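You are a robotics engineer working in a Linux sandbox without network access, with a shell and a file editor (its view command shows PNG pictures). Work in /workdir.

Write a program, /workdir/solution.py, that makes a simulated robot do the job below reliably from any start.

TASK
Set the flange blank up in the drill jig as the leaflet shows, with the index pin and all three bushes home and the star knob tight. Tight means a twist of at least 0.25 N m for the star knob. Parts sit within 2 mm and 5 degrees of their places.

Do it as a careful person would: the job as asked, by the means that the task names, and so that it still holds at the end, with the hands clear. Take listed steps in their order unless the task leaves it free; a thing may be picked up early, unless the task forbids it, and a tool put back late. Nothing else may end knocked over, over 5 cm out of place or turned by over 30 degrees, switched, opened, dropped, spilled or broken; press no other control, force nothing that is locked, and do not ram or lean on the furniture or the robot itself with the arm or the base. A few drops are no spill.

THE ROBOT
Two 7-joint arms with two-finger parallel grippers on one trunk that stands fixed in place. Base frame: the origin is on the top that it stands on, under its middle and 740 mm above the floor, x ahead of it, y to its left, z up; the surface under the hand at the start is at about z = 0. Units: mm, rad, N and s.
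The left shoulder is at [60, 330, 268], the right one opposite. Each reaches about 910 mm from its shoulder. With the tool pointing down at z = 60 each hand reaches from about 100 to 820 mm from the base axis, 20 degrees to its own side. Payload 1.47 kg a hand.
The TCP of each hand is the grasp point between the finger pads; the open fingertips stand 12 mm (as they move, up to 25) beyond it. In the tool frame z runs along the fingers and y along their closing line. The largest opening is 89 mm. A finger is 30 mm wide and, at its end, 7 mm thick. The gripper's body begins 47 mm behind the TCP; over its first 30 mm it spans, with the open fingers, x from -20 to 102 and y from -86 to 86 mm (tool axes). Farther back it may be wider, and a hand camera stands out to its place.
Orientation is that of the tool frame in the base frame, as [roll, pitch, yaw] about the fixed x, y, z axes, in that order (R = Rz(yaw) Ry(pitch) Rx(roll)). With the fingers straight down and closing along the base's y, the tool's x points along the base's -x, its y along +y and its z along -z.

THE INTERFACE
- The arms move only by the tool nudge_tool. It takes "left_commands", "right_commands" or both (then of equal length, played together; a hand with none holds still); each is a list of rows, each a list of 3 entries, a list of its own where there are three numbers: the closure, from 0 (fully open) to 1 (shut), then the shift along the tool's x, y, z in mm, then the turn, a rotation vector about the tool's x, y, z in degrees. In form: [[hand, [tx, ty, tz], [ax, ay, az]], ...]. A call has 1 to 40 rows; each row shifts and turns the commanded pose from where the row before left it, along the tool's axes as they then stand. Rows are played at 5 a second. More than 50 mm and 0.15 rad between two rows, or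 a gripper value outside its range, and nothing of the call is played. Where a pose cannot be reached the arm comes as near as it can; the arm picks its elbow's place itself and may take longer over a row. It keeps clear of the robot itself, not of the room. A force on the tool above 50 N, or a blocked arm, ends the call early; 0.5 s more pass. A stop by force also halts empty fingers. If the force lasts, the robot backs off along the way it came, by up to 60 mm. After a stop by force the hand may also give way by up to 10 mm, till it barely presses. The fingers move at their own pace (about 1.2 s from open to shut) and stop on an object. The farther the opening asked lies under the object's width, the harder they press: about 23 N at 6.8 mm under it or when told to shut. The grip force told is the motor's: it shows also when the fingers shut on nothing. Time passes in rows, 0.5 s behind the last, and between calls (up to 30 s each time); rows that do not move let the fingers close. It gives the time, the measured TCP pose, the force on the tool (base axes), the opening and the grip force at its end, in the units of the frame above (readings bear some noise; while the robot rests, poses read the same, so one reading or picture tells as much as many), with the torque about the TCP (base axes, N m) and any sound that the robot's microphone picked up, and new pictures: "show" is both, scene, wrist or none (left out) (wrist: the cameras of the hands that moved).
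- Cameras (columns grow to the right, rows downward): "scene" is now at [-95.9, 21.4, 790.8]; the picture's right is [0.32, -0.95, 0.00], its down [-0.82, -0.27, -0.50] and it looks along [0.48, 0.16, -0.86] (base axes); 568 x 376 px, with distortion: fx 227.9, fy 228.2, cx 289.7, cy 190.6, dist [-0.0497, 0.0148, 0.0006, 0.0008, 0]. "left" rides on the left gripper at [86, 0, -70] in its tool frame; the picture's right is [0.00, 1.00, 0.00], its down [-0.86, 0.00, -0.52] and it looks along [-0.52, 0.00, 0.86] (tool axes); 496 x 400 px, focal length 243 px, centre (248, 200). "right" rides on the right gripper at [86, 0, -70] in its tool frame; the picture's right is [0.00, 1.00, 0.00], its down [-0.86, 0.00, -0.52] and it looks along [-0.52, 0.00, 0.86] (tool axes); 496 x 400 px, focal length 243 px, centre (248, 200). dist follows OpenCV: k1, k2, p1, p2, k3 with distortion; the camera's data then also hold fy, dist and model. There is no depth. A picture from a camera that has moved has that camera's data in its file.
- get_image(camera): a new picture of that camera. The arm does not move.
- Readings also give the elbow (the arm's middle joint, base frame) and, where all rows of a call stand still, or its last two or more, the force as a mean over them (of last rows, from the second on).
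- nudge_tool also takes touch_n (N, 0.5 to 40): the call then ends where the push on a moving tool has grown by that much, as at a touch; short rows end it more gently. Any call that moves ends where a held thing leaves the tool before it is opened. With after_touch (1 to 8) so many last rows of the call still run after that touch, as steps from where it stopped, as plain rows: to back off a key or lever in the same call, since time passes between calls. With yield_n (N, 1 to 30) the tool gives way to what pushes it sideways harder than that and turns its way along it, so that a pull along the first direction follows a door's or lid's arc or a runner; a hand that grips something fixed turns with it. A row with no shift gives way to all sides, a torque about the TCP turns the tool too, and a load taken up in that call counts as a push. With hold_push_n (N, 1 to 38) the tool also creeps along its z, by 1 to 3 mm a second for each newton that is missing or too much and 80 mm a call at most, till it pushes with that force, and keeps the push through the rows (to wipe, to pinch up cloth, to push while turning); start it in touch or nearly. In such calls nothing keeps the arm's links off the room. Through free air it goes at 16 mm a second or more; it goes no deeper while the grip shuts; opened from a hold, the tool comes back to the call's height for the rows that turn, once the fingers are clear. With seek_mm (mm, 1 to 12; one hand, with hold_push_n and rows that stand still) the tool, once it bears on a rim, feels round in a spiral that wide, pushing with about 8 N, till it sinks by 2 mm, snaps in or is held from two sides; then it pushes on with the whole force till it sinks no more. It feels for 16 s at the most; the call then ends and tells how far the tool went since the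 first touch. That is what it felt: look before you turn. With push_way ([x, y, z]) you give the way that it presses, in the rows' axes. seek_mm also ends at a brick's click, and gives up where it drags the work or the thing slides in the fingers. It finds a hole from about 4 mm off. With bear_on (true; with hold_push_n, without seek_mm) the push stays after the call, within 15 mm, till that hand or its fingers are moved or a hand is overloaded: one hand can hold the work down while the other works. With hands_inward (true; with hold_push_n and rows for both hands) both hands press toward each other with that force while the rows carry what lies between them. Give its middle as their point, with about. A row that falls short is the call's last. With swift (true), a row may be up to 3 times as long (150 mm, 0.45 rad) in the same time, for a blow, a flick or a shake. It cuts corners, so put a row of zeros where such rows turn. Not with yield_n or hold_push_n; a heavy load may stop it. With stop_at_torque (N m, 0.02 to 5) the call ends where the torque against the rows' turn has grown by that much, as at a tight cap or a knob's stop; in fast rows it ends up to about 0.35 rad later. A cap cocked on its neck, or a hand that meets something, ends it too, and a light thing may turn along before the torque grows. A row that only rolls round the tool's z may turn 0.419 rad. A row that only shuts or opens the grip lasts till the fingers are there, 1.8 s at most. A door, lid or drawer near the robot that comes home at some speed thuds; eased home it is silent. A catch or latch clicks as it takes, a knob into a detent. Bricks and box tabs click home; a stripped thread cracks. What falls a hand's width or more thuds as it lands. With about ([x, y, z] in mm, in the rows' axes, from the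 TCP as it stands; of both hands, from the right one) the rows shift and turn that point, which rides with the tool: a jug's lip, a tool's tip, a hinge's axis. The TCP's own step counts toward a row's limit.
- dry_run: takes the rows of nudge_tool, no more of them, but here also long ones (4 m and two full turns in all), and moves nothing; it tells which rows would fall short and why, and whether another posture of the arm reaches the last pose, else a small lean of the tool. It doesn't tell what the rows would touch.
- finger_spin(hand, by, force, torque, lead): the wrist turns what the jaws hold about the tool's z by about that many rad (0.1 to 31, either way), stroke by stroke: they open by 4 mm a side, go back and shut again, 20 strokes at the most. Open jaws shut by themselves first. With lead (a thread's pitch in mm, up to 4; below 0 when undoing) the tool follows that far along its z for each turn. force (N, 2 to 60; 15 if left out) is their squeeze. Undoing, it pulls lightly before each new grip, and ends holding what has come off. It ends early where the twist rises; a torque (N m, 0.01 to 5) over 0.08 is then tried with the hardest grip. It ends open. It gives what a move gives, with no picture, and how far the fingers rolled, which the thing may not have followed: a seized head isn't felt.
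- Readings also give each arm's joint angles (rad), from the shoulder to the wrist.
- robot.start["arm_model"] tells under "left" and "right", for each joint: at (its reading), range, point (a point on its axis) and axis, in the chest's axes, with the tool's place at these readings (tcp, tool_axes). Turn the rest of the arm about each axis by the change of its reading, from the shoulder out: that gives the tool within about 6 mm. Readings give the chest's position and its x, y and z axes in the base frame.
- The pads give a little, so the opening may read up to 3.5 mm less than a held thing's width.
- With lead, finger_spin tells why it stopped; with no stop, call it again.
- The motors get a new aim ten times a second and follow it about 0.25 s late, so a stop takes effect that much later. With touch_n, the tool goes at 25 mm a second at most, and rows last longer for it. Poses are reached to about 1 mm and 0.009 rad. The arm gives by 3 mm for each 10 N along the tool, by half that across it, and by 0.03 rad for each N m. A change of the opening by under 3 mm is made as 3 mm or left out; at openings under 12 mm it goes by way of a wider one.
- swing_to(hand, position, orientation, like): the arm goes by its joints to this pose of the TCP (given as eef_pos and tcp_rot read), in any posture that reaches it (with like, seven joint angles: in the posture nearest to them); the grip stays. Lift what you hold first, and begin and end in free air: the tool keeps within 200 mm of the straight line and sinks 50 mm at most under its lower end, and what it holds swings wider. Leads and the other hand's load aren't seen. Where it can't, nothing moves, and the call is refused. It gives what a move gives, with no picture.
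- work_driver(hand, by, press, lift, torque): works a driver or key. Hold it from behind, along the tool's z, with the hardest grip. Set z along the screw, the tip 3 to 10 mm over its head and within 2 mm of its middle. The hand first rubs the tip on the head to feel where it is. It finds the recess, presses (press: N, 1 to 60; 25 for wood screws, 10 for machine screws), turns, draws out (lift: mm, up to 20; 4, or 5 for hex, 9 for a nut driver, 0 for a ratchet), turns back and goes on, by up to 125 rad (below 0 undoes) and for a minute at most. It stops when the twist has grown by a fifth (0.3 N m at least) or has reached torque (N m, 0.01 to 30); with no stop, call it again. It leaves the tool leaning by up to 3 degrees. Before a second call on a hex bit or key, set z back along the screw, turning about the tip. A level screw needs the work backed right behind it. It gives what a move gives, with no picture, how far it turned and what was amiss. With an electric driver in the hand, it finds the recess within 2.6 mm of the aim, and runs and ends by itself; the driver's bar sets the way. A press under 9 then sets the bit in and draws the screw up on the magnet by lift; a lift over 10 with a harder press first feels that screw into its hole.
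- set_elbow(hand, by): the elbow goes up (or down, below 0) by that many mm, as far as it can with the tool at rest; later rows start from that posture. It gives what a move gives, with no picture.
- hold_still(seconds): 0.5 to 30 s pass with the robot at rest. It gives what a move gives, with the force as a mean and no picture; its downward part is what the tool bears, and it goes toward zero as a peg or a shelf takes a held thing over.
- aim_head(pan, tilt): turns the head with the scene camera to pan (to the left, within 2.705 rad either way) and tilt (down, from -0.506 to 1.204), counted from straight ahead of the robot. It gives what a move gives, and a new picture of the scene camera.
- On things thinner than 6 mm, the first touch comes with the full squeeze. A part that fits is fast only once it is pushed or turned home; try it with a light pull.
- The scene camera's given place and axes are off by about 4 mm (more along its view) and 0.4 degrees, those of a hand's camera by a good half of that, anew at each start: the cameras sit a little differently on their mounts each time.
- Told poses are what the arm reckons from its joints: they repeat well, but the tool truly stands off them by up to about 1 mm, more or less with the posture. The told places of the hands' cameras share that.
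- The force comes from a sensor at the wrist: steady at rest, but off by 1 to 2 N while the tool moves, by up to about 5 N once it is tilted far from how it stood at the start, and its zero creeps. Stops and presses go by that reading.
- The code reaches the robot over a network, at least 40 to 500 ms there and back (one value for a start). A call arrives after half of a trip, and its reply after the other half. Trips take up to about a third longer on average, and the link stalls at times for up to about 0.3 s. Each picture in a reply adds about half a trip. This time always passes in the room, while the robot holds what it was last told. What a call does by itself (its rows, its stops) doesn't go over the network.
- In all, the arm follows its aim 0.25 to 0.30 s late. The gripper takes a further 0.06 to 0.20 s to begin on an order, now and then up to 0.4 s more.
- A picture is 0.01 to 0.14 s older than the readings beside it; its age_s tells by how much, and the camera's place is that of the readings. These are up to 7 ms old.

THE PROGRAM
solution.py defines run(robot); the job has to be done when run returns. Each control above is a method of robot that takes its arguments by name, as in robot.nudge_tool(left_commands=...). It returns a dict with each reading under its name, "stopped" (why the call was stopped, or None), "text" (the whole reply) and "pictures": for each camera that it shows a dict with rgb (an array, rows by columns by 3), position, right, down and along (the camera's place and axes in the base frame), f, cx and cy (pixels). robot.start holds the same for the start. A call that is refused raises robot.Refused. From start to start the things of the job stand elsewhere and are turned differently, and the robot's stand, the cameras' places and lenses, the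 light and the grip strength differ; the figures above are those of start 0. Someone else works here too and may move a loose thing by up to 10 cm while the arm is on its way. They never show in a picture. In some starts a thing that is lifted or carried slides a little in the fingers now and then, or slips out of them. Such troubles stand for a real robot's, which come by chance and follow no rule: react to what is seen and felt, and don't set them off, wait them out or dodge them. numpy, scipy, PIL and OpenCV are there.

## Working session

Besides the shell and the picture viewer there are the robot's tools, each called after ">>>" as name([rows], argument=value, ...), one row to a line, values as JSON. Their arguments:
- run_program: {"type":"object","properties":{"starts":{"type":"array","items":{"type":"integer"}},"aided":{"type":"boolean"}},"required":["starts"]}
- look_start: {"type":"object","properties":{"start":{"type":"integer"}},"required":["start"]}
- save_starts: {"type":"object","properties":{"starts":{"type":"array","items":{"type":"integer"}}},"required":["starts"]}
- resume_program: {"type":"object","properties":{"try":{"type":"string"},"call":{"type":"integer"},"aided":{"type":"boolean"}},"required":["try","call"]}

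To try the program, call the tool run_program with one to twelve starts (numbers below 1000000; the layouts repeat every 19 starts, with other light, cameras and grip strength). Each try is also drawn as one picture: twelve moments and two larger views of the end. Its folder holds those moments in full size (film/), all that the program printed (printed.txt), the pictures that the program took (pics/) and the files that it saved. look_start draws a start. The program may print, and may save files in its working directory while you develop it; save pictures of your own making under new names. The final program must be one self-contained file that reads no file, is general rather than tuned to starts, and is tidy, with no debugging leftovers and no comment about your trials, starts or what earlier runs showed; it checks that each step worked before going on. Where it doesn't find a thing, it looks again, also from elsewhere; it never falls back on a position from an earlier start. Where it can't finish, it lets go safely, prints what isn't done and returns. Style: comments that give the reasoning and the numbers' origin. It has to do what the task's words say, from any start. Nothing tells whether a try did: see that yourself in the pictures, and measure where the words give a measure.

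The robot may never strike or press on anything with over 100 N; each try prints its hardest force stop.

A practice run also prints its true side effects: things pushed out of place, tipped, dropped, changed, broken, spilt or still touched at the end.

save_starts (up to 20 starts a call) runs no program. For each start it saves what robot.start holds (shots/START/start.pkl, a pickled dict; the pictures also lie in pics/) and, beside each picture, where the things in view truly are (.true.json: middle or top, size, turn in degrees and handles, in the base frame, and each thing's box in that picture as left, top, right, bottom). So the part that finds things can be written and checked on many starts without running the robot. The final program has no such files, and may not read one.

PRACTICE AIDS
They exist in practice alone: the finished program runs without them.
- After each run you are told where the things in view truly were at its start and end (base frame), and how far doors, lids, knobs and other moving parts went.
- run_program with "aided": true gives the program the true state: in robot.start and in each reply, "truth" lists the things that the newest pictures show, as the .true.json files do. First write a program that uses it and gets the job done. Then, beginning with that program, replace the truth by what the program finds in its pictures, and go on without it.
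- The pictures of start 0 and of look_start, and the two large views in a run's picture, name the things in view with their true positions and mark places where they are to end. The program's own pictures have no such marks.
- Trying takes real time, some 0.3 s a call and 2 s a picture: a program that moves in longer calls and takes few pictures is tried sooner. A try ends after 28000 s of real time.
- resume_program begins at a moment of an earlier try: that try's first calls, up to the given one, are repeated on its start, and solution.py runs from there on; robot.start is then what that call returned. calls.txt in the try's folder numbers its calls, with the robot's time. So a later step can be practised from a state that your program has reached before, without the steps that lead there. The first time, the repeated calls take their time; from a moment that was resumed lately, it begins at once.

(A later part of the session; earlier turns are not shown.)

```bash
cd /workdir; cat src/4_bench.py src/5_arm.py
```

```text
# ---------------------------------------------------------------------------------------------------------------------
# What stands where

AREA = Grid(-40.0, -720.0, 3.0, 300, 510)       # all of the bench that the arms can reach
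LEAFLET = (193.0, 420.0, 265.0)                 # depth, width and height of the folded card
MAST_RADIUS = 65.0                              # the post under the head, at the base frame's origin
CLUTTER_HEIGHT = 75.0                           # nothing else on the bench is higher than the tin of paste, 70 mm
# A toppled part lies level on its head, or on the rims of head and foot: the pin then slopes by 9 degrees, the bush by
# 15 and the knob by 32. The pictures do not tell the small slopes from level, so the mean stands for both.
LYING_TILTS = {'index pin': [86], 'drill bush': [82], 'star knob': [58, 90]}


def rest(name, point, floor, yaw=0.0, tilt=0):
    """The part with its middle over the point, resting on a floor: upright (tilt 0), lying or upside down (180).

    A lying part's head points along yaw.
    """
    roll = 30 if 0 < tilt < 180 else 0      # a lying knob stands on two lobes
    thing = Thing(name, [0, 0, 0], turn('z', yaw) @ turn('y', tilt) @ turn('z', roll))
    return thing.moved(at_height(point - thing.middle, floor - thing.floor))


def recognise(name, point, views, reach, floor=0.0, lying=False):
    """The part near a point, in the stance whose colours suit the pictures best; it may be known to be `lying`.

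    The flat parts land as they were held. The black knob looks much the same either way up; triangulate tells that.
    """
    stances = [(yaw, tilt) for yaw in range(0, 360, 20) for tilt in LYING_TILTS.get(name, [])]
    if not lying:
        stances += [(yaw, 0) for yaw in YAWS.get(name, [0])] + [(0, 180)] * (name in ('index pin', 'drill bush'))
    part = match_colours([rest(name, point, floor, *stance) for stance in stances], views, reach)
    if part.lies:
        guesses = [rest(name, part.middle, floor, part.lean + yaw, part.tilt) for yaw in range(-12, 13, 4)]
        part = match_colours(guesses, views, 3)
    return part


def find_askew(name, point, views, reach, highest):
    """The part near a point in whatever attitude, as when it has fallen on to other things or leans against them."""
    def turned(part, spin=(0, 0, 0), rise=0):
        moved = part.moved(0, spin)
        moved = moved.moved(part.middle - moved.middle + rise * UP)
        return moved.moved(max(-moved.floor, 0) * UP)       # not into the bench

    # It is where the views agree on a patch of its colour and size, at any height up to the highest.
    part, area = Thing(name, [0, 0, 0]), Grid.around(point, reach, 2)
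    patches = []
    for z in range(5, highest + 1, 5):
        votes = sum(view.flatten(view.mask(part.shape.body.colour), area, z) for view in views)
        spots = np.subtract(*[cv2.GaussianBlur(votes, (0, 0), k * part.size / area.cell) for k in (0.4, 1.2)])
        _, strength, _, cell = cv2.minMaxLoc(spots)
        patches.append((strength, area.point(*cell) + z * UP))
    part = part.moved(max(patches, key=lambda patch: patch[0])[1] - part.middle)
    rises = (-12, -4, 4)        # the patch is mostly its upper side
    if name == 'jig plate':
        part = match_colours([turned(part, yaw * UP, rise) for yaw in YAWS[name] for rise in rises], views, 25)
        rises = (-8, 0, 8)
    # The small parts may rest any way up, the washer also on its edge, and the two large ones only lean.
    steepest = 180 if name in LYING_TILTS else 90 if name == 'clamp washer' else 45
    tilts = [0 * UP] + [tilt * axis for tilt in range(22, steepest + 1, 22) for axis in CIRCLE[::2]]
    part = match_colours([turned(part, tilt, rise) for tilt in tilts for rise in rises], views, 0.7 * part.size)
    for step in (15, 15, 8, 8, 8, 4, 4, 4, 2, 2):       # degrees, or thirds of a millimetre
        steps = (step, -step)
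        guesses = [turned(part, each * axis) for axis in [*part.axes.T[:2], *part.spins] for each in steps]
        part = match_colours([part, *guesses, *[turned(part, rise=each / 3) for each in steps]], views, 4)
    return part


def triangulate(part, views):
    """Measures a standing part by its edges in two views. Returns None if no standing part fits them."""
    def on_its_head(point):
        thing = rest(name, point, 0, best.yaw, 180)
        thing.match = best.match
        return thing

    name, head = part.name, part.shape.body
    guess = match_colours([rest(name, part.middle, part.floor, yaw) for yaw in YAWS.get(name, [0])], views[:1], 12)
    ray = views[0].camera()[0] - guess.place(head.top * UP)
    # Along the first view's ray it may also stand higher, on another thing, or lower, on the bench or on its head.
    # A fit finds it from about 5 mm off, so the guesses are 10 mm apart.
    heights = {round(z) for z in (part.floor, part.floor + 10, part.floor + 20, 0, -head.foot)}
    fits = [fit_edges(guess.moved(ray * (z - guess.at[2]) / ray[2]), views, np.eye(3), guess.spins) for z in heights]
    best = max(fits, key=lambda fit: fit.match)
    # To stand on another thing is the rarer case, and takes more proof. On the bench it may merge with what is behind
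    # it, and then half as many edges will do if its colours say too that it stands there.
    stands = not part.lies and match_colours([best], views, 1).match > 0.7
    needed = 1.5 * FITS if best.at[2] >= 3 else FITS / 2 if stands else FITS
    if best.match < needed:
        return None
    if name == 'star knob':     # upside down it shows its hole, less than half as bright as the rest
        grid = Grid.around(best.at, 12, 1)
        light = views[-1].flatten(views[-1].rgb.sum(2), grid, head.top)
        hole = np.argwhere(light < 0.5 * np.median(light))
        if len(hole) > 25:      # square millimetres, of 70
            return on_its_head(grid.point(*hole.mean(0)[::-1]))
    if best.at[2] < -5:     # it seems sunk into the bench by the length of its shank when it stands on its head
        return on_its_head(best.at) if abs(best.at[2] + head.foot) < 4 else None
    if best.at[2] < 3:      # the bench's height is known better than the pictures tell it
        settled = fit_edges(best.moved(-best.at[2] * UP), views, np.eye(3)[:2], best.spins)
        best.at, best.axes = settled.at, settled.axes
    return best


def leaflet_heights(bare, paper):
    """Finds the leaflet by its foot, a straight edge of paper with bench before and beside it. Returns its heights."""
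    depth, width, height = LEAFLET
    cell = 2 * AREA.cell
    pad = round(260 / cell)
    images = [cv2.copyMakeBorder(image[::2, ::2].astype(np.float32), *[pad] * 4, cv2.BORDER_CONSTANT)
              for image in (bare, paper)]
    lattice = np.stack(np.meshgrid(*[np.arange(-pad, pad + 1) * cell] * 2), -1)

    def strip(points, yaw, behind, aside):
        u, v = np.moveaxis(points @ turn('z', yaw)[:2, :2], -1, 0)
        return (behind[0] < u) & (u < behind[1]) & (aside[0] <= abs(v)) & (abs(v) < aside[1]), u

    results = []
    for yaw in range(-46, 47, 2):       # it stands so that it can be read from the robot's side
        card, before, beside = (strip(lattice, yaw, *limits)[0].astype(np.float32) for limits in (
            ((0, 40), (0, width / 2)), ((-20, 0), (0, width / 2)), ((0, 60), (width / 2, width / 2 + 20))))
        weights = before / before.sum() + beside / beside.sum() - 2 * card / card.sum(), card / card.sum()
        _, score, _, (column, row) = cv2.minMaxLoc(
            sum(cv2.matchTemplate(image, weight, cv2.TM_CCORR) for image, weight in zip(images, weights)))
        results.append((score, yaw, AREA.point(2 * column, 2 * row)))
    _, yaw, foot = max(results, key=lambda result: result[0])
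    cells = np.stack(np.meshgrid(np.arange(AREA.columns), np.arange(AREA.rows)), -1) * AREA.cell + [AREA.x, AREA.y]
    # The card rises from its foot to a ridge. All is given a margin, and most of all the back, which cannot be seen.
    inside, behind = strip(cells - foot[:2], yaw, (-4, depth + 60), (0, width / 2 + 6))
    return inside * np.minimum(20 + behind * height / (depth / 2), height + 10).astype(np.float32)


def footprint(thing, margin=0.0):
    """The heights of a thing over AREA, widened by a margin."""
    height = np.zeros((AREA.rows, AREA.columns), np.float32)
    for points in sorted((np.concatenate(thing.rims(solid)) for solid in thing.shape.solids),
                         key=lambda points: points[:, 2].max()):
        fill_hull(height, AREA.index(points), float(points[:, 2].max()))
    return cv2.dilate(height, disc(margin / AREA.cell))


class Bench:
    """What a set of pictures from above tells about the bench."""

    def __init__(self, views, feet):
        self.views = views
        # Wherever a picture shows bare bench, the whole ray to it runs through free air.
        green = [cv2.erode(view.mask('bench').astype(np.uint8), disc(1)) for view in views]
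        self.clutter = np.full((AREA.rows, AREA.columns), CLUTTER_HEIGHT, np.float32)
        for z in (60, 45, 30, 15, 0):
            self.clutter[np.max([view.flatten(mask, AREA, z) for view, mask in zip(views, green)], axis=0) > 0.5] = z
        self.bare = self.clutter == 0
        self.leaflet = leaflet_heights(self.bare, self.share('steel', 0))
        # The bush block and the brush are wooden and at most 22 mm high; closing the mask takes in the brush's ferrule.
        wood = cv2.morphologyEx((self.share('wood', 16) > 0.5).astype(np.uint8), cv2.MORPH_OPEN, disc(1))
        self.wood = cv2.morphologyEx(wood, cv2.MORPH_CLOSE, disc(16)) > 0
        near_wood = cv2.dilate(self.wood.astype(np.uint8), disc(3)) > 0
        self.clutter[near_wood] = np.minimum(self.clutter[near_wood], 22)
        self.clutter[self.leaflet > 0] = 0
        self.walls = self.leaflet.copy()        # all that is too tall to carry a part over
        fill_hull(self.walls, AREA.index(CIRCLE * MAST_RADIUS), LEAFLET[2])
        # No part is looked for on the leaflet, which has pictures of them all, on the arms' round white feet, or
        # behind the robot, where the bench ends.
        self.barred = cv2.dilate((self.leaflet > 0).astype(np.uint8), disc(2))
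        self.barred[:, :round(-AREA.x / AREA.cell)] = 1
        for foot in feet:
            fill_hull(self.barred, AREA.index(at_height(foot, 0) + CIRCLE * 70), 1)
        for view in views:
            view.mark_paper(self.barred, AREA)

    def forget(self, things):
        """Takes things whose shapes are known off the map of clutter, with the shadows that they cast on it."""
        for thing in things:
            self.clutter[footprint(thing, 12) > 0] = 0
        self.clutter[self.wood] = np.maximum(self.clutter[self.wood], 22)

    def share(self, colour, z):
        """For each cell, the share of the pictures that show this colour there at height z."""
        seen = sum(view.flatten(view.clear, AREA, z) for view in self.views)
        return sum(view.flatten(view.mask(colour), AREA, z) for view in self.views) / np.maximum(seen, 1)

    def search(self, name, known=()):
        """Places that may hold this part, the likeliest first. The `known` things are not taken for it."""
        body = SHAPES[name].body
        radius = max(math.hypot(x, y) + r for x, y, r in body.discs) if name != 'jig plate' else body.discs[0][2]
        # A lying part is lower than a standing one, so both heights are tried.
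        share = np.maximum(*[self.share(body.colour, z) for z in (body.top - 2, min(body.top, radius))])
        spots = np.subtract(*[cv2.GaussianBlur(share, (0, 0), k * radius / AREA.cell) for k in (0.6, 1.4)])
        taken = sum(footprint(thing) for thing in known) + np.zeros_like(spots) > 0
        spots[taken | (self.barred > 0)] = 0
        found = []
        # A standing part makes a spot of about 0.4, a lying or half hidden one less. The strongest spots are tried,
        # till there are twice as many as the job has of that part.
        for _ in range(25):
            _, strength, _, (column, row) = cv2.minMaxLoc(spots)
            if strength < 0.06 or len(found) == (6 if name == 'drill bush' else 2):
                break
            cv2.circle(spots, (column, row), round(1.6 * radius / AREA.cell), 0, -1)
            point = AREA.point(column, row)
            # A part has bench all round it, but for its neighbours; the floor and the room have not.
            if AREA.read(self.bare | taken | self.wood, point + CIRCLE * (1.2 * radius + 15)).mean() < 0.65:
                continue
            near = sorted((view for view in self.views if view.shows(view.project(point + body.top * UP))),
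                          key=lambda view: np.linalg.norm(view.camera()[0] - point))[:3]
            thing = recognise(name, point, near, 0.4 * radius + 8)
            thing.match -= 0.5 * AREA.read(self.wood, thing.middle)     # steel amid wood is likelier the ferrule
            if not AREA.read(self.barred, thing.middle) and all(apart(thing.middle, t.middle) > radius for t in found):
                found.append(thing)
        return sorted(found, key=lambda thing: -thing.match)


# ---------------------------------------------------------------------------------------------------------------------
# Moving

WIDEST = 89     # the gripper's largest opening


class Pose(namedtuple('Pose', 'at yaw pitch', defaults=[0.0])):
    """A pose of the TCP. At yaw 0 and pitch 0 the fingers point down and the hand's camera is on the robot's side.

    A negative pitch leans the hand over towards yaw, so that the camera comes on top.
    """

    @property
    def axes(self):
        return Rotation.from_euler('yz', [180 - self.pitch, self.yaw], degrees=True).as_matrix()

    def shifted(self, shift):
        return self._replace(at=self.at + shift)

    def raised(self, z):
        return self._replace(at=at_height(self.at, max(z, self.at[2])))

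    def is_near(self, other):
        """Would a grip in the other pose be much the same grip?"""
        return apart(self.at, other.at) < 8 and math.hypot(wrap(self.yaw - other.yaw), self.pitch - other.pitch) < 10


def pose_with(point, in_tool, yaw, pitch=0.0):
    """The pose that brings a point of the tool's frame to a point of the base frame."""
    pose = Pose(np.array(point, float), yaw, pitch)
    return pose.shifted(-pose.axes @ in_tool)


@functools.cache
def hand_points(opening):
    """Points that fill the fingers, the gripper's body, the camera and the wrist, in the tool frame."""
    body = [[[-20, -60, -77], [20, 60, -47]], [[20, -45, -110], [104, 45, -47]], [[-50, -55, -260], [55, 55, -77]]]
    return np.concatenate([box_points(box, 8) for box in finger_boxes(opening)] + [box_points(box, 22) for box in body])


class Obstacles:
    """Distances to all that a map of heights holds, the bench itself excepted; they are negative inside a thing."""
    # The heights that are told apart: just over the tops of the parts, of the jig's layers and of the tin.
    TOPS = np.array([10, 17, 24, 31, 37, 48, 62, 76, 110, 145, 180, 215, 250, 280], np.float32)

    def __init__(self, heights):
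        def depth(mask):
            return AREA.cell * cv2.distanceTransform(mask.astype(np.uint8), cv2.DIST_L2, 3).clip(0, 999)

        self.gaps = np.stack([depth(heights <= z) - depth(heights > z) for z in (0, *self.TOPS[:-1])], -1)

    def clearance(self, pose, points):
        points = (points @ pose.axes.T + pose.at).astype(np.float32)
        beside, above = AREA.read(self.gaps, points), points[:, 2:] - self.TOPS
        return float(np.where(above > 0, np.hypot(np.maximum(beside, 0), above), beside).min())


class Arm:
    """One arm with its gripper and camera."""

    def __init__(self, robot, side):
        self.robot, self.side, self.reply = robot, side, robot.start
        self.sense = 1 if side == 'left' else -1
        self.foot = np.array(robot.start['arm_model'][side]['point'][0], float)
        self.mount = np.zeros(6)
        self.jig_at = None      # the two arms' told poses differ by up to 2 mm, so each has its own place for the jig
        self.closure = 0.0
        self.held = None        # the part in the fingers, in the tool frame
        self.release = 0        # the pitch at which it can be put down
        self.take_stock()

    def do(self, control, **options):
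        """Calls a control. Returns why it stopped early, or an empty string."""
        self.reply = getattr(self.robot, control)(**options)
        stopped = self.reply['stopped'] or ''
        if self.held and ('left the tool' in stopped or self.opening < 4):      # no part is thinner than 9 mm
            lost, self.held = self.held, None
            self.take_stock()
            raise Slipped(f'the {lost.name} slipped out of the fingers')
        return stopped

    @property
    def at(self):
        return np.array(self.reply[self.side + '_eef_pos'], float)

    @property
    def axes(self):
        return Rotation.from_euler('xyz', self.reply[self.side + '_tcp_rot']).as_matrix()

    @property
    def opening(self):
        return self.reply[self.side + '_grip_width']

    @property
    def parking(self):
        """Out to its own side, clear of the other arm, and higher than all on the bench."""
        return self.facing([280, 620 * self.sense, 320], 30)

    @property
    def parked(self):
        return apart(self.aim.at, self.parking.at) < 30

    def take_stock(self):
        """Rows are relative, so counting on from the measured pose makes up for the error that is left."""
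        self.aim_axes = self.axes
        self.aim = Pose(self.at, heading(self.axes[:, 1]) - 90, math.degrees(math.atan2(*-self.axes[2, [0, 2]])))

    def effort(self, point):
        """Ranks the arms for going to a place: the nearer one, but within 450 mm of both the one that is out."""
        return max(apart(point, self.foot), 450) + 60 * self.parked

    def twist(self, pose):
        """The yaw as the last joint feels it: it can turn from 0 to 360, counted from the line out of the foot."""
        return self.sense * (pose.yaw - heading(pose.at - self.foot)) % 360

    def may_reach(self, pose):
        """A quick test that the joints have some play left.

        The wrist is 247 mm behind the TCP. At 200 mm from the foot the elbow is fully folded, and at 725 stretched.
        """
        return 212 < apart(pose.at - 247 * pose.axes[:, 2], self.foot) < 725 and 25 < self.twist(pose) < 335

    def facing(self, point, twist, pitch=0.0):
        """The pose at a point with a given twist."""
        return Pose(np.array(point, float), heading(np.subtract(point, self.foot)) + self.sense * twist, pitch)

    def between(self, start, end, share):
        return self.facing(start.at + share * (end.at - start.at),
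                           self.twist(start) + share * (self.twist(end) - self.twist(start)),
                           start.pitch + share * (end.pitch - start.pitch))

    def steps(self, path, step):
        """The poses along a path, each within a row's limits of the last: 50 mm and 8.6 degrees, or 24 of pure roll."""
        poses = []
        for start, end in zip([self.aim, *path], path):
            length = np.linalg.norm(end.at - start.at)
            probes = [self.between(start, end, share) for share in np.linspace(0, 1, 11)]
            angle = 10 * max(math.hypot(wrap(b.yaw - a.yaw), b.pitch - a.pitch) for a, b in zip(probes, probes[1:]))
            rolls = length == 0 and start.pitch == end.pitch == 0 and bool(poses)
            count = math.ceil(max(length / step, angle / (22.5 if rolls else 7.5)))
            poses += [self.between(start, end, (i + 1) / count) for i in range(count)]
        return poses

    def rows(self, poses):
        frames = [(self.aim.at, self.aim_axes)] + [(pose.at, pose.axes) for pose in poses]
        return [[self.closure, ((next_at - at) @ axes).tolist(),
                 Rotation.from_matrix(axes.T @ next_axes).as_rotvec(degrees=True).tolist()]
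                for (at, axes), (next_at, next_axes) in zip(frames, frames[1:])]

    def reaches(self, path):
        """Asks the robot whether it could follow a path."""
        poses = self.steps(path, 48)
        thinned = poses[::-math.ceil(len(poses) / 30)][::-1]        # a dry run takes 40 rows, which may be long
        return 'would fall short' not in self.robot.dry_run(**{self.side + '_commands': self.rows(thinned)})['text']

    def play(self, rows, **options):
        for first in range(0, len(rows), 40):
            stopped = self.do('nudge_tool', **{self.side + '_commands': rows[first:first + 40]}, **options)
            if stopped:
                return stopped
        return ''

    def still(self, count):
        return [[self.closure, [0, 0, 0], [0, 0, 0]]] * count

    def go(self, *path, step=48.0, settle=False):
        """Follows a path through free air."""
        stopped = self.play(self.rows(self.steps(path, step)) + self.still(2 * settle))
        self.aim, self.aim_axes = path[-1], path[-1].axes
        # A hand that follows its rows ends within a few millimetres; more than 12, or 5 degrees, means a joint's limit.
        astray = np.linalg.norm(self.at - self.aim.at) > 12 or np.abs(self.axes - self.aim_axes).max() > 0.08
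        if stopped or astray or settle:
            self.take_stock()
        if stopped or astray:
            raise Setback(f'the {self.side} hand did not arrive: {stopped or "out of reach"}')

    def hover(self, part, pose):
        """Goes above a pose, with the fingertips at least 17 mm clear of a part."""
        self.go(pose.raised(part.top + 42), step=30)

    def unfold(self, pose):
        """Goes to a pose with the elbow straight above the arm's line, which leaves all joints the most play."""
        like = [-self.sense * math.radians(heading(pose.at - self.foot)), -0.3, 0, 2.05, 0, 1.3,
                math.radians(self.twist(pose) - 180)]
        self.do('swing_to', hand=self.side, position=pose.at.tolist(), like=like,
                orientation=Rotation.from_matrix(pose.axes).as_euler('xyz').tolist())
        self.take_stock()

    def raise_elbow(self):
        """Left to itself, the elbow wanders round and down from its 560 mm, till a joint is at its limit."""
        if self.reply[self.side + '_elbow'][2] < 460:
            self.do('set_elbow', hand=self.side, by=300)
            self.take_stock()

    def feel(self, pose, force, step=4.0):
        """Goes slowly to a pose. Tells whether it touched something on the way."""
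        stopped = self.play(self.rows(self.steps([pose], step)), touch_n=force)
        self.take_stock()
        return bool(stopped)

    def push(self, force, seconds, path=(), **options):
        """Pushes straight down with a steady force, along a path if one is given."""
        self.play(self.rows(self.steps(path, 48)) + self.still(round(5 * seconds)),
                  hold_push_n=force, push_way=(-UP @ self.aim_axes).tolist(), **options)
        self.take_stock()

    def grip(self, opening):
        self.closure = max(1 - opening / WIDEST, 0.0)
        self.play(self.still(1))

    def let_go(self):
        """Opens the fingers, by 8 mm a side if they are shut, and lifts them clear."""
        self.held = None
        self.grip(self.opening + 16 * (self.closure == 1))
        self.take_stock()
        self.go(self.aim.shifted(45 * UP), step=23)

    def look(self):
        self.play(self.still(1), show='wrist')
        self.take_stock()
        return View(self.reply['pictures'][self.side], self.mount, self.at, self.axes, self.opening)

    def check_grip(self, view):
        """Measures where the part now sits in the fingers. Only a wide part's size tells how far away it is."""
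        part = self.held.carried(view.tool_at, view.tool_axes)
        ray = part.place(part.shape.body.top * UP) - view.camera()[0]
        ray, across = ray / np.linalg.norm(ray), view.tool_axes[:, 1]
        shifts = [np.cross(ray, across), across] + [ray] * (part.name not in LYING_TILTS)
        # It may have slid along the pads. Of fits that are as good, the one nearest to where it was gripped is taken.
        fits = [fit_edges(part.moved(slide * shifts[0]), [view], shifts, part.spins) for slide in (0, -3, 3, -6, 6)]
        best = max(fits, key=lambda fit: fit.match - 0.03 * np.linalg.norm(fit.at - part.at))
        if best.match > FITS:
            self.held = best.relative(view.tool_at, view.tool_axes)

    def fitting(self, seat, yaw):
        """The pose in which the held part is in its seat. The plate leaves no choice of yaw."""
        if seat.name == 'jig plate':
            yaw = seat.yaw - heading(Pose(UP, 0).axes @ self.held.axes[:, 0])
        return pose_with(seat.at, self.held.at, yaw)
```

```bash
cd /workdir; sed -n 1,330p src/6_job.py
```

```text
# ---------------------------------------------------------------------------------------------------------------------
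# The job

# The leaflet's steps: the part, where its foot ends in the jig's frame, the height at which the foot meets what guides
# it (spigot, hub, plate or stud), how far from its place it may seem to be, and the share of its edges that must show.
# The washer and the knob have play on the stud, which a camera that looks down at 25 degrees takes for twice as much in
# height; and the stud hides the washer's hole, while the knob is black on its own shadow.
Step = namedtuple('Step', 'name place entry tolerance match', defaults=[2, 0.75])
BLANK = Step('flange blank', (0, 0, 26), 46, match=0.6)
PLATE = Step('jig plate', (0, 0, 36), 56, match=0.6)
PIN = Step('index pin', (POST, 0, 22), 48)
BUSHES = [Step('drill bush', (x, y, 37), 48) for x, y, _ in BUSH_HOLES]
WASHER = Step('clamp washer', (0, 0, 62), 82, 4, 0.5)
KNOB = Step('star knob', (0, 0, 80), 82, 4, 0.4)        # started on the thread
KNOB_HOME = KNOB._replace(place=(0, 0, 71))             # screwed down on the washer
STEPS = [BLANK, PLATE, PIN, *BUSHES, WASHER, KNOB]

# A grip takes the point at height `along` on the part's axis, `aside` along the tool's x and `depth` within the
# fingertips. The depths keep the fingers about 2 mm off the bench and off the part's shoulder.
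Grip = namedtuple('Grip', 'width along aside depth pitch', defaults=[0, 0, 0])
# Each part is taken by its hub or head, so that it hangs straight.
UPRIGHT = {'flange blank': Grip(36, 13), 'jig plate': Grip(48, 14.5), 'index pin': Grip(17.5, 28.5),
           'drill bush': Grip(20, 13, -2), 'clamp washer': Grip(46, 1.8), 'star knob': Grip(39.5, 13)}
LYING = {'index pin': Grip(17.5, 35, 0, 7), 'drill bush': Grip(20, 17, 0, 8), 'star knob': Grip(43, 21, 0, 12)}
# The hand clears the bench from a pitch of -60 to one of +30, which is just enough to stand a lying part up.
TO_STAND = {'index pin': Grip(17.5, 35, -10, 6), 'drill bush': Grip(20, 17, -9, 6.5), 'star knob': Grip(43, 21, -1, 11)}
# For a part that is upside down: a grip, and the pitch at which it is laid on its side.
TO_LAY = {'index pin': (Grip(17.5, 35, -8, 7), -60), 'drill bush': (Grip(14, 5, -8, 3.5), -60),
          'star knob': (Grip(22, 6, -11, 6, -60), 30)}
# A way to take a part: the grip, the yaws to choose from, the pitch at which the part is then put down again (None if
# it can go straight to the jig), and the room that the hand needs.
Way = namedtuple('Way', 'grip yaws release room', defaults=[None, 3])

CARRY = 150.0           # TCP height at which every held part clears the stud (82) and the tin (70)
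CAMERA = np.array([86.0, 0.0, -70.0])       # in the tool frame
ASKEW = 6               # a standing part that is tilted by less is taken as if it were level
SETBACKS = 20           # in any one step, enough for a part that keeps slipping; then the job is given up


def grip_pose(part, grip, yaw):
    """The pose of the hand that holds a part in a grip."""
    return pose_with(part.place(grip.along * UP), [grip.aside, 0, fingertip(grip.width) - grip.depth], yaw, grip.pitch)


def ways_to_take(part):
    """The ways to take a part as it rests, the best first."""
    name, yaws, lean = part.name, range(0, 360, 15), part.lean
    if name == 'star knob':     # across its flats
        yaws = [part.yaw + angle for angle in range(0, 360, 60)]
    if part.tilt < ASKEW:
        ways, grips = [Way(UPRIGHT[name], yaws)], [(UPRIGHT[name], yaws)]
    elif part.tilt > 45 and name == 'clamp washer':     # on edge: it is taken from above and tipped over
        ways, grips = [Way(Grip(46, 4.5, 0, 4), [lean, lean + 180], -60)], []
    elif part.tilt < 45 or name not in LYING:       # the hand leans with it
        ways, grips = [], [(UPRIGHT[name]._replace(pitch=-part.tilt), [lean]),
                           (UPRIGHT[name]._replace(pitch=part.tilt), [lean + 180])]
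        grips += [(UPRIGHT[name], yaws)] * (part.tilt < 25)         # or the jaws set it straight
    elif part.tilt > 135:
        grip, release = TO_LAY[name]
        ways, grips = [Way(grip, yaws, release)], [(grip._replace(pitch=0), yaws)]
    else:
        by_its_ends = LYING[name]._replace(width=part.shape.height, along=part.shape.height / 2)
        ways = [Way(TO_STAND[name]._replace(pitch=-15 - part.tilt / 2), [lean], -15 + part.tilt / 2, room=5)]
        grips = [(LYING[name], [lean, lean + 180]), (by_its_ends, [lean + 90, lean - 90])]
    # The other ways only move it to where there is more room. Beside another thing the fingers may have to take it 6 mm
    # from their edge, and close to an arm's foot the hand has to lean.
    for pitch, aside in ((0, 0), (20, 9), (-20, -9), (0, 9), (0, -9), (30, 9), (-35, -9)):
        for grip, yaws in grips:
            if aside and (not pitch or name not in LYING or part.tilt > 45):    # low grips use the lower corner
                grip = grip._replace(aside=aside, depth=grip.depth - 6 * math.tan(math.radians(abs(pitch))))
            ways.append(Way(grip._replace(pitch=grip.pitch + pitch), yaws, pitch))
    return [way for way in ways if -61 < way.grip.pitch < 31]


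class Job:
    """What is known of the bench, what is still to do, and how it is done."""

    def __init__(self, robot):
        self.robot = robot
        self.arms = [Arm(robot, 'left'), Arm(robot, 'right')]
        self.bench = self.walls = self.jig = None       # known after the first survey
        self.todo = list(STEPS)
        self.tight = False
        self.loose = []         # the parts that are not in their seats, where they were last seen
        self.missed = []        # the places where a part was expected, but could not be seen or reached
        self.doubts = []        # the places where the next part may lie askew
        self.failed = []        # the grips that did not work since the last survey
        self.surveys = 0

    # ----- what stands where

    def seat(self, step):
        """A step's part where it is to end."""
        # In the jig the plate's foot is lost in its own shadow, so only its top is measured there.
        return Thing(step.name, self.jig.place(step.place), self.jig.axes, PLATE_TOP if step is PLATE else None)

    def pegs(self):
        """The steps done whose parts stand loose in the plate."""
        return [step for step in (PIN, *BUSHES) if step not in self.todo]

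    def assembly(self):
        """The jig and the parts that are in it."""
        return [self.jig] + [self.seat(step) for step in STEPS if step not in self.todo]

    def locate_jig(self, arm, views, held=(), **options):
        """Takes the jig's place from the widest thing in it that lies open to view. Returns that thing, if it shows."""
        others = self.assembly()
        landmark = others.pop(min(len(others) - 1, 2))      # the plate, or else the blank, or else the jig itself
        landmark.edges = landmark.edges + [edge._replace(points=edge.points + np.subtract(step.place, PLATE.place))
                                           for step in self.pegs() for edge in SHAPES[step.name].edges]
        spins = landmark.spins if PIN in self.todo else ()      # the pin holds the plate to the jig's yaw
        seen = fit_edges(landmark, views, np.eye(3)[:2], spins, [*others, *held], **options)
        if seen.match < FITS:
            return None
        self.jig = Thing('jig', at_height(seen.at, 0), seen.axes if BLANK in self.todo else self.jig.axes)
        arm.jig_at = self.jig.at
        return seen

    def obstacles(self, but=None):
        things = [thing for thing in self.assembly() + self.loose if thing is not but]
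        return Obstacles(np.max([self.bench.clutter, self.bench.walls, *map(footprint, things)], axis=0))

    def survey(self):
        """Photographs the whole bench and finds the jig and all loose parts.

        From 400 mm up the hands clear the leaflet, and eight pictures show each place in reach from several sides.
        """
        views = []
        shift = [(0, 0), (-40, 70), (15, -70)][self.surveys % 3]       # each time from other places
        self.surveys += 1
        for arm, outer, inner in zip(self.arms, (480, -330), (200, -60)):
            self.make_room(arm)
            for x, y, pitch in ((270, outer, -25), (445, outer, -10), (445, inner, -10), (270, inner, -25)):
                spot = np.array([x + shift[0], y + shift[1], 400])
                try:
                    arm.go(pose_with(spot, CAMERA, arm.facing(spot + [70, 0, 0], 25).yaw, pitch))
                except Setback:
                    pass        # a picture from where the hand got to serves as well
                views.append(arm.look())
        self.bench = Bench(views, [arm.foot for arm in self.arms])
        self.walls = Obstacles(self.bench.walls)
        if not self.jig:
            self.jig = next((jig for jig in self.bench.search('jig') if jig.match > 0.3), None)
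            if not self.jig:
                raise Setback('the jig was not found')
        self.loose, self.failed = [], []
        wanted = [step.name for step in self.todo]
        # A part in plain view matches by 0.5 or more. The bar is set far lower, as each is looked at again from close.
        for name in dict.fromkeys(wanted):
            found = [part for part in self.bench.search(name, self.assembly() + self.loose) if part.match > 0.15]
            missed = [part for part in found if any(apart(part.middle, place) < 15 for place in self.missed)]
            self.loose += [part for part in found if part not in missed][:wanted.count(name)]
            if name == wanted[0] and len(found) - len(missed) < wanted.count(name):     # it may have fallen on the jig
                self.doubts = [self.jig.at, *[part.middle for part in missed]]
        self.bench.forget(self.assembly() + self.loose)

    def views_round(self, arm, point, height=CARRY):
        """Pictures of a place from as many of four sides as the hand can get to, each taken when it is asked for."""
        aside = (height - 90) / 2       # along the camera's slanting view, where the place shows before the fingers
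        for twist in sorted((40, 130, 220, 310), reverse=arm.twist(arm.aim) > 180):
            pose = pose_with(at_height(point, height), [-aside, 0, 0], arm.facing(point, twist).yaw)
            has_room = self.walls.clearance(pose, hand_points(WIDEST)) > 10
            if has_room and arm.may_reach(pose) and self.can_reach(arm, pose):
                arm.closure = 0
                self.travel(arm, pose)
                yield arm.look()

    def examine(self, name, point):
        """Looks for a part in any attitude near a point."""
        reach = 130     # takes in all of the jig; further out, the pictures do not show a part well enough
        known = [thing for thing in self.assembly() + self.loose if apart(thing.at, point) < 220]
        views = []
        arms = sorted(self.arms, key=lambda arm: (not arm.mount.any(), arm.effort(point)))
        # Beside the leaflet, the mast or an arm's foot the hands have little room, and may have to look from higher up.
        for (height, enough), arm in itertools.product(((CARRY, 3), (LEAFLET[2] + 45, 2)), arms):
            if len(views) < enough:
                self.make_room(arm)
                views += self.views_round(arm, point, height)
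        for view in views:
            view.allow_for(known, name)
            view.mark_paper(self.bench.barred, AREA)
        # It may lie as high as on top of the stud (82), or away from the jig as on another loose part (30).
        highest = 95 if apart(point, self.jig.at) < 200 else 40
        part = find_askew(name, point, views, reach, highest) if len(views) > 1 else None
        if not part or part.match < 0.3:
            return None
        if apart(part.middle, point) > reach or AREA.read(self.bench.barred, part.middle):
            return None
        self.bench.forget([part])
        self.loose.append(part)
        return part

    def calibrate(self, arm):
        """Finds how the camera really sits on the hand, from views of the jig at three yaws and two heights."""
        views = []
        for twist, z in ((40, 230), (40, 140), (130, 140), (220, 140)):
            pose = arm.facing(at_height(self.jig.at, z), twist)
            self.travel(arm, pose)
            views.append(arm.look())
        # The survey and the camera's offset together misplace the jig by up to 8 pixels, so the search starts there.
        if not self.locate_jig(arm, views, reaches=(8, 5, 3, 2, 1.5), calibrate=True):
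            arm.mount[:] = 0
            raise Setback(f'the {arm.side} camera could not be calibrated')

    # ----- getting about

    def make_room(self, arm):
        """Parks the other arm."""
        for other in self.arms:
            if other is not arm and not other.parked:
                self.travel(other, other.parking)

    def route(self, arm, goal):
        """Up to carrying height, across, and down; round the leaflet, the mast and the arm's foot if need be."""
        start, end = arm.aim.raised(CARRY), goal.raised(CARRY)
        if apart(start.at, end.at) < 10 and abs(arm.twist(start) - arm.twist(end)) < 10:
            return [goal]
        if not self.walls:
            return [start, end, goal]
        points = np.concatenate([hand_points(WIDEST), *([arm.held.outline()] if arm.held else [])])
        # It keeps 20 mm from the walls and 200 mm from the foot, unless it begins or ends nearer than that.
        needed = min(20, *[self.walls.clearance(pose, points) - 3 for pose in (start, end)])
        reach = min(200, *[apart(pose.at, arm.foot) - 5 for pose in (start, end)])
        middle = arm.between(start, end, 0.5)
        spots = sorted(box_points([[200, -500, middle.at[2]], [500, 600, middle.at[2]]], 100),
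                       key=lambda spot: apart(start.at, spot) + apart(spot, end.at))
        detours = [[arm.facing(spot, arm.twist(middle), middle.pitch)] for spot in spots[:16]]
        # The last resort turns the hand only at the point between.
        detours += [[arm.facing(spot, arm.twist(pose), pose.pitch) for pose in (start, end)] for spot in spots[:16]]
        # A hand that leans far over sweeps wide as it turns, so it stands up for the way.
        level = [[pose._replace(pitch=0) for pose in (start, end)]] if min(start.pitch, end.pitch) < -40 else []
        for detour in [*level, [], *detours]:
            path = [start, *detour, end]
            if all(apart(pose.at, arm.foot) > reach and self.walls.clearance(pose, points) > needed
                   for pose in arm.steps(path, 48)[len(arm.steps([start], 48)):]):
                return path + [goal]
        raise Setback('there is no clear way')

    def travel(self, arm, goal):
        arm.go(*self.route(arm, goal))
        if goal.at[2] >= CARRY:
            arm.raise_elbow()

    def can_reach(self, arm, pose):
        try:
            return arm.reaches(self.route(arm, pose))
        except Setback:
            return False

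    # ----- taking a part

    def grips(self, arm, part, way, obstacles, slack):
        """The poses and openings for a way to take a part: first those with room round the hand, then the nearest."""
        options = []
        for pose in [grip_pose(part, way.grip, yaw) for yaw in way.yaws]:
            poses = [pose]
            if part.name == 'jig plate' and way.release is None:    # the grip also settles the hand's yaw in the jig
                poses.append(Pose(self.jig.at, pose.yaw + self.jig.yaw - part.yaw))
            if not all(map(arm.may_reach, poses)) or any(pose.is_near(other) for other in self.failed):
                continue
            turning = np.abs(np.diff([arm.twist(each) for each in [arm.aim, *poses]])).sum()
            for spare in (22, 12):      # the jaws open by 11 mm a side, or by 6 where it is tight
                points = hand_points(way.grip.width + spare)
                room = obstacles.clearance(pose, points)
                # Only the last 25 mm are gone by feel, so the hand must be clear above them.
                if room >= way.room - slack and obstacles.clearance(pose.shifted(25 * UP), points) > 0:
                    options.append((min(room, 12) + spare / 4 - turning / 100, pose, way.grip.width + spare))
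        return [option[1:] for option in sorted(options, key=lambda option: -option[0])]

    def plan(self, part):
        """Chooses the arm, the way, the pose and the opening with which to take a part, if there are any."""
        obstacles, arms = self.obstacles(but=part), sorted(self.arms, key=lambda arm: arm.effort(part.at))
        # The map errs on the safe side by up to three cells, so where it shows no room the fingers may still find some.
        for slack, arm, way in itertools.product((0, 9), arms, ways_to_take(part)):
            refused = set()
            for pose, opening in self.grips(arm, part, way, obstacles, slack):
                self.make_room(arm)
                sector = arm.twist(pose) // 30      # a dry run takes time, and its neighbours would fare alike
                if sector not in refused and self.can_reach(arm, pose):
                    return arm, way, pose, opening
                refused.add(sector)
        return None

    def sight(self, part, views):
        """Finds the part anew in one or two close views, and notes where it is, or that it is gone or in doubt."""
        self.loose.remove(part)
        views[-1].mark_paper(self.bench.barred, AREA)
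        if len(views) == 1:
            seen = recognise(part.name, part.middle, views, 40, part.floor)     # moved further, it needs a new survey
        else:       # a knob that seemed to lie may still turn out to stand on its head
            knob = part.name == 'star knob'
            seen = triangulate(part, views) if knob or not part.lies else None
            if not seen and part.lies:
                seen = recognise(part.name, part.middle, views, 8, part.floor, lying=knob)
        if not seen:
            self.doubts.append(part.middle)
            raise Setback(f'the {part.name} does not stand as it did')
        if seen.match < 0.2:
            self.missed.append(part.middle)
            raise Setback(f'the {part.name} is not where it was')
        self.loose.append(seen)
        return seen

    def approach(self, arm, part, pose):
        """Comes down to just above the part, looking at it twice on the way. Returns it as now seen."""
        views = [arm.look()]
        seen = self.sight(part, views)
        if apart(seen.middle, part.middle) > 12:        # it has been moved, and the grip must be planned anew
            return seen
        arm.hover(max(part, seen, key=lambda thing: thing.top), pose.shifted(at_height(seen.middle - part.middle, 0)))
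        return self.sight(seen, [*views, arm.look()])

    def pick(self, arm, part, way):
        """Grips the part with the hand that is just above it."""
        yaw, grip = arm.aim.yaw, way.grip
        if part.lies:
            yaw += wrap(part.lean - yaw, 90)
        elif part.name == 'star knob' and len(way.yaws) > 1:
            yaw += wrap(part.yaw - yaw, 60)
        pose = grip_pose(part, grip, yaw)
        # Until the grip has worked, it counts as failed, and the part's place as doubtful.
        self.loose.remove(part)
        self.failed.append(pose)
        self.doubts.append(part.middle)
        arm.go(pose._replace(at=at_height(pose.at, arm.aim.at[2] - 10)))
        arm.feel(pose, 6)       # well above the 2 N by which the sensor errs in motion
        if arm.at[2] > pose.at[2] + 3 + 2 * (part.tilt > ASKEW):
            raise Setback(f'the fingers did not get down to the {part.name}')
        arm.grip(0)
        arm.take_stock()
```

```bash
cd /workdir; sed -n 330,620p src/6_job.py
```

```text
        arm.take_stock()
        if not -5 < arm.opening - grip.width < 4.5:     # the pads give by 3.5 mm; the knob's lobes add as much
            raise Setback(f'the fingers did not get the {part.name}')
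        arm.held, arm.release = part.relative(arm.at, arm.axes), way.release or 0
        arm.held.at[1] -= arm.held.place(grip.along * UP)[1]        # the jaws centre it
        # Off the bare bench it may be wedged, so the first pull is limited to thrice the blank's weight.
        if part.top > part.shape.height + 3 and arm.feel(arm.aim.shifted(25 * UP), 25):
            arm.let_go()
            raise Setback(f'the {part.name} does not come free')
        self.failed.pop()
        self.doubts.clear()

    def find(self, name):
        """The part of this name that is to be taken next, and whether it has just been examined from all sides."""
        if len(self.failed) > 3:        # what the fingers keep missing may not be the part at all
            self.missed += self.doubts
            self.doubts, self.loose = [], []
        if not self.doubts and name not in [part.name for part in self.loose]:
            self.survey()
        while self.doubts:
            if part := self.examine(name, self.doubts.pop(0)):
                return part, True
        parts = [part for part in self.loose if part.name == name]
        if not parts:
            raise Setback(f'the {name} was not found')
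        return max(parts, key=lambda part: (part.tilt < 45, part.match)), False

    def fetch(self, name):
        """Gets a part upright into a hand that points down, if need be by way of the bench. Returns that arm."""
        for _ in range(8):      # enough to calibrate, and to move a part, lay it down and stand it up, twice over
            part, examined = self.find(name)
            if not (plan := self.plan(part)):
                self.loose.remove(part)
                self.missed.append(part.middle)
                self.doubts += [part.middle] * (not examined)       # it may not rest as it seemed to
                raise Setback(f'no hand can get at the {name}')
            arm, way, pose, opening = plan
            if not examined and not arm.mount.any():
                self.calibrate(arm)
                continue
            arm.closure = 1 - opening / WIDEST
            self.travel(arm, pose.raised(CARRY))
            if examined:
                arm.hover(part, pose)
            seen = part if examined else self.approach(arm, part, pose)
            if np.linalg.norm(seen.middle - part.middle) < 12 and seen.axes[:, 2] @ part.axes[:, 2] > 0.9:
                self.pick(arm, seen, way)
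                if way.release is None and not examined:
                    return arm
                self.set_down(arm)
        raise Setback(f'the {name} could not be taken')

    def set_down(self, arm):
        """Puts the held part on a free patch of the bench, from where it can be taken as it then lies."""
        held, obstacles = arm.held, self.obstacles()
        points = np.concatenate([hand_points(round(arm.opening) + 22), held.outline()])
        # Patches where the arm can turn the hand freely, but not the one where the part may have been hard to make out.
        rooms = [(AREA.read(obstacles.gaps, spot)[0], spot) for spot in box_points([[160, -480, 0], [600, 560, 0]], 40)
                 if 260 < apart(spot, arm.foot) < 600 and apart(spot, arm.at) > 60]
        # Room for the fingers all round the part is worth a way of 200 mm. The plate's disc takes up two thirds of its
        # size, so less may do if its tail points the right way.
        rooms.sort(key=lambda room: apart(room[1], arm.at) + 200 * (room[0] < held.size + 30))
        spots = [spot for room, spot in rooms if room > 2 / 3 * held.size + 12]
        twists = sorted(range(45, 316, 45), key=lambda twist: abs(twist - arm.twist(arm.aim)))
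        # A lying part is best left where it can be stood up next. Failing that, it will be moved once more.
        for choosy, spot, twist in itertools.product((True, False), spots, twists):
            pose = pose_with(spot, held.middle, arm.facing(spot, twist).yaw, arm.release)
            pose = pose.shifted(-(points @ pose.axes[2] + pose.at[2]).min() * UP)
            axes = pose.axes @ held.axes
            if abs(axes[2, 2]) > 0.7 or held.name not in LYING:
                tilt = 180 * (axes[2, 2] < 0 and held.name in LYING)        # the washer's faces are alike
                part, poses = rest(held.name, spot, 0, heading(axes[:, 1]) - 90, tilt), [pose]
            else:
                part = rest(held.name, spot, 0, heading(axes[:, 2]), LYING_TILTS[held.name][0])
                poses = [pose] + [grip_pose(part, ways_to_take(part)[0].grip, part.lean)] * choosy
            if (all(arm.may_reach(each) and obstacles.clearance(each, points) > 12 for each in poses)
                    and all(self.can_reach(arm, each) for each in poses)):
                self.travel(arm, pose.shifted(12 * UP))
                arm.feel(pose.shifted(-4 * UP), 3)
                arm.let_go()
                self.loose.append(part)
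                return
        raise Setback(f'there is no room to put the {held.name} down')

    # ----- fitting a part

    def fitting_yaw(self, arm, seat):
        """The hand's yaw for fitting the held part: with room round the fingers, and little turning."""
        yaws = range(0, 360, 15)
        if seat.name == 'drill bush':       # the fingers go either side of the hole, clear of the collar
            yaws = [heading(seat.at - self.jig.at) + angle for angle in (180, 0)]
        elif seat.name == 'star knob':      # with room for the first half turn
            return arm.facing(seat.at, 180).yaw + 100
        obstacles, points = self.obstacles(), hand_points(UPRIGHT[seat.name].width + 16)

        def merit(yaw):
            pose = arm.fitting(seat, yaw)
            turning = abs(arm.twist(pose) - arm.twist(arm.aim))
            return arm.may_reach(pose), min(obstacles.clearance(pose.shifted(8 * UP), points), 9) - turning / 100

        return max(yaws, key=merit)

    def insert(self, arm, step):
        """Lowers the held part into its seat."""
        self.jig.at = arm.jig_at
        yaw = self.fitting_yaw(arm, self.seat(step))
        self.travel(arm, arm.fitting(self.seat(step), yaw).raised(CARRY))
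        view = arm.look()
        arm.check_grip(view)
        held = [arm.held.carried(view.tool_at, view.tool_axes)]
        plate = PLATE not in self.todo and self.locate_jig(arm, [view], held)       # a held blank or plate hides it
        # The plate may have been knocked round since it went on, and the washer off; now they can still be put right.
        if step is PIN and self.vote(view, PLATE, held) < 1:
            self.reopen([PLATE])
        if step is KNOB and self.vote(view, WASHER, held) < 0:
            self.reopen([WASHER])
        seat = self.seat(step)
        if plate:       # it may lie turned a little, till the pin draws it round
            seat.at = self.jig.at + plate.axes @ step.place
        pose, depth = arm.fitting(seat, yaw), step.entry - step.place[2]
        arm.go(pose.raised(CARRY), pose.shifted((depth + 5) * UP), step=25)
        # The mouths are chamfered, and draw the part in if the hand gives way to them. The fits are loose, so a light
        # push will do, and it creeps at some 16 mm a second. A part that stays on the rim is felt into its hole.
        seconds = 1.2 + depth / 14
        arm.push(8, seconds, yield_n=2)
        if arm.at[2] > pose.at[2] + max(depth - 2.5, 2):
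            arm.push(8, 0.6, seek_mm=4)
        if step is PIN and arm.at[2] > pose.at[2] + 8:      # it stands on the post, and takes the plate round with it
            over_post = arm.fitting(self.seat(PIN), yaw)
            arm.push(3, 0.6, [over_post._replace(at=at_height(over_post.at, arm.at[2]))])
        if arm.at[2] > pose.at[2] + 2:
            arm.push(14, seconds, yield_n=2)
        # More than half way in, a part binds only because the fingers hold it askew, and drops home as they open.
        if arm.at[2] > pose.at[2] + max(depth / 2, 3.5):
            raise Setback(f'the {step.name} does not go in')

    def start_thread(self, arm):
        """Gives the knob its first half turn under a light push, and tries with a light pull whether it has caught."""
        foot = arm.held.carried(arm.at, arm.axes).at
        arm.push(4, 0.4, [pose_with(foot, arm.held.at, arm.aim.yaw - angle) for angle in range(21, 211, 21)])
        height = arm.at[2]
        arm.feel(arm.aim.shifted(12 * UP), 10, step=1)      # from a push of 4 N to a pull of 6 N
        if arm.at[2] > height + 4:      # the arm itself gives by 3 mm under those 10 N
            raise Setback('the star knob has not caught the thread')
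        arm.let_go()
        self.todo.remove(KNOB)

    def vote(self, view, step, held=()):
        """What a picture says of a step's part: 1 if it is home, -1 if it is not, and 0 if it cannot tell."""
        seat = self.seat(step)
        others = [thing for thing in self.assembly() if thing.name != step.name or apart(thing.at, seat.at) > 1]
        others += held
        guesses = [seat.moved(z * UP, yaw * UP) for z in np.arange(0, step.entry - step.place[2], 4)
                   for yaw in (YAWS[step.name] if step is KNOB_HOME else [0])]
        seen = max((fit_edges(guess, [view], [UP, view.tool_axes[:, 1]], seat.spins, others) for guess in guesses),
                   key=lambda fit: fit.match)
        # The plate may be 5 degrees off, less 1 for the error in measuring it; the pin then sets it right.
        if seen.match < FITS or step is PLATE and abs(wrap(seen.yaw - seat.yaw)) > 4:
            return -int(trace_edges(view, seat, 1, others)[3] >= 12)        # unless its seat is all but hidden
        offset, ray = seen.at - seat.at, view.camera()[0] - seat.middle
        if np.linalg.norm(offset) < step.tolerance:
            return int(seen.match >= step.match)
        # An offset along the ray hardly shows in a picture, so only one of 1.5 mm across it counts against the part.
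        return -int(np.linalg.norm(np.cross(offset, ray)) > 1.5 * np.linalg.norm(ray))

    def check(self, arm, step):
        """Looks whether the part just let go is home, and the pin and bushes still are; if need be, from all sides.

        A part counts as home once more pictures are for it than against it. Those that are not go back on the list.
        """
        votes = dict.fromkeys([step, *self.pegs()], 0)
        for view in itertools.chain([arm.look()], self.views_round(arm, self.jig.at)):
            if PLATE not in self.todo:
                self.locate_jig(arm, [view], [self.seat(step)])
            votes = {each: count + self.vote(view, each) for each, count in votes.items()}
            votes = {each: count for each, count in votes.items() if count < 1}
            if not votes:
                break
        if step in self.todo:
            self.todo.remove(step)
        if votes:
            self.reopen(list(votes))

    def reopen(self, steps):
        """Puts steps back on the list. Their parts are likeliest to lie askew on the jig."""
        self.todo = [step for step in STEPS if step in steps or step in self.todo]
        self.doubts = [self.jig.at] if self.todo else []
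        raise Setback(f'the {steps[0].name} is not home')

    def fit(self, step):
        """Does one of the leaflet's steps."""
        arm = self.fetch(step.name)
        try:
            self.insert(arm, step)
        except Slipped as slip:
            if apart(arm.at, self.seat(step).at) > 20 or step is KNOB:
                raise
            print(f'Setback: {slip} right above its seat.')     # so it may well have dropped into it
        if step is KNOB:
            self.start_thread(arm)
        else:
            arm.let_go()
            self.check(arm, step)

    def tighten(self):
        """Runs the knob down its 9 mm of thread, six turns of 1.5 mm, and tightens it to twice the 0.25 N m asked."""
        arm = min(self.arms, key=lambda arm: apart(arm.at, self.jig.at))
        arm.closure = 1 - 60 / WIDEST     # 10 mm a side round the knob
        # With the fingertips at this height the pads are on the lobes, wherever on the thread the knob is.
        pose = grip_pose(self.seat(KNOB_HOME), Grip(40, 17), arm.facing(self.jig.at, 180).yaw)
        self.travel(arm, pose.shifted(30 * UP))
        if arm.feel(pose, 6):
            raise Setback('something is in the way of the fingers at the star knob')
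        for _ in range(3):      # a call's 20 strokes make two and a half turns
            stopped = arm.do('finger_spin', hand=arm.side, by=20, force=20, torque=0.5, lead=1.5)
            if stopped:
                break
        arm.let_go()
        self.check(arm, KNOB_HOME)
        if 'rose to the torque' not in stopped:
            raise Setback(f'the star knob is not tight: {stopped or "it still turns"}')
        self.tight = True

    # ----- the whole job

    def recover(self):
        """Leaves both hands empty and off the bench."""
        for arm in self.arms:
            arm.take_stock()
            if arm.closure == 1 and not arm.held:
                arm.let_go()
            if arm.aim.at[2] < CARRY - 5:
                arm.go(arm.aim.raised(CARRY), settle=True)
                arm.raise_elbow()
            if arm.held:
                self.set_down(arm)
                arm.go(arm.aim.raised(CARRY))

    def attempt(self, action, *arguments):
        """Tells whether an action worked; if not, prints why. A picture on which a fit breaks down is a setback too."""
        try:
            action(*arguments)
        except (Setback, self.robot.Refused, ValueError, cv2.error) as setback:
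            print(f'Setback: {setback}.')
            if isinstance(setback, Slipped):
                self.loose = []     # a falling part bounces, and may knock others about: all is surveyed anew
            return False
        return True

    def advance(self, step):
        """One attempt at a step, from whatever state the last one left."""
        self.recover()
        if step is KNOB_HOME:
            self.tighten()
        else:
            self.fit(step)

    def withdraw(self, arm):
        """Parks an arm with its hand empty."""
        arm.take_stock()
        if arm.held:        # no free patch was found for it, so it is lowered on to what is below
            arm.feel(Pose(at_height(arm.at, 20), arm.aim.yaw, arm.aim.pitch), 3)
            arm.let_go()
        self.travel(arm, arm.parking)

    def work(self):
        """Does the steps in their order, each till it has worked, and leaves the hands clear in any case."""
        for arm in self.arms:
            self.attempt(arm.unfold, arm.parking)
        setbacks = Counter()
        while not self.tight and SETBACKS not in setbacks.values():
            step = self.todo[0] if self.todo else KNOB_HOME
            setbacks[step] += not self.attempt(self.advance, step)
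        self.attempt(self.recover)
        for arm in self.arms:
            self.attempt(self.withdraw, arm)


def run(robot):
    job = Job(robot)
    job.work()
    for step in job.todo:
        print(f'Not done: the {step.name} is not fitted.')
    print('The jig is set up and the star knob is tight.' if job.tight else 'Not done: the star knob is not tight.')
```

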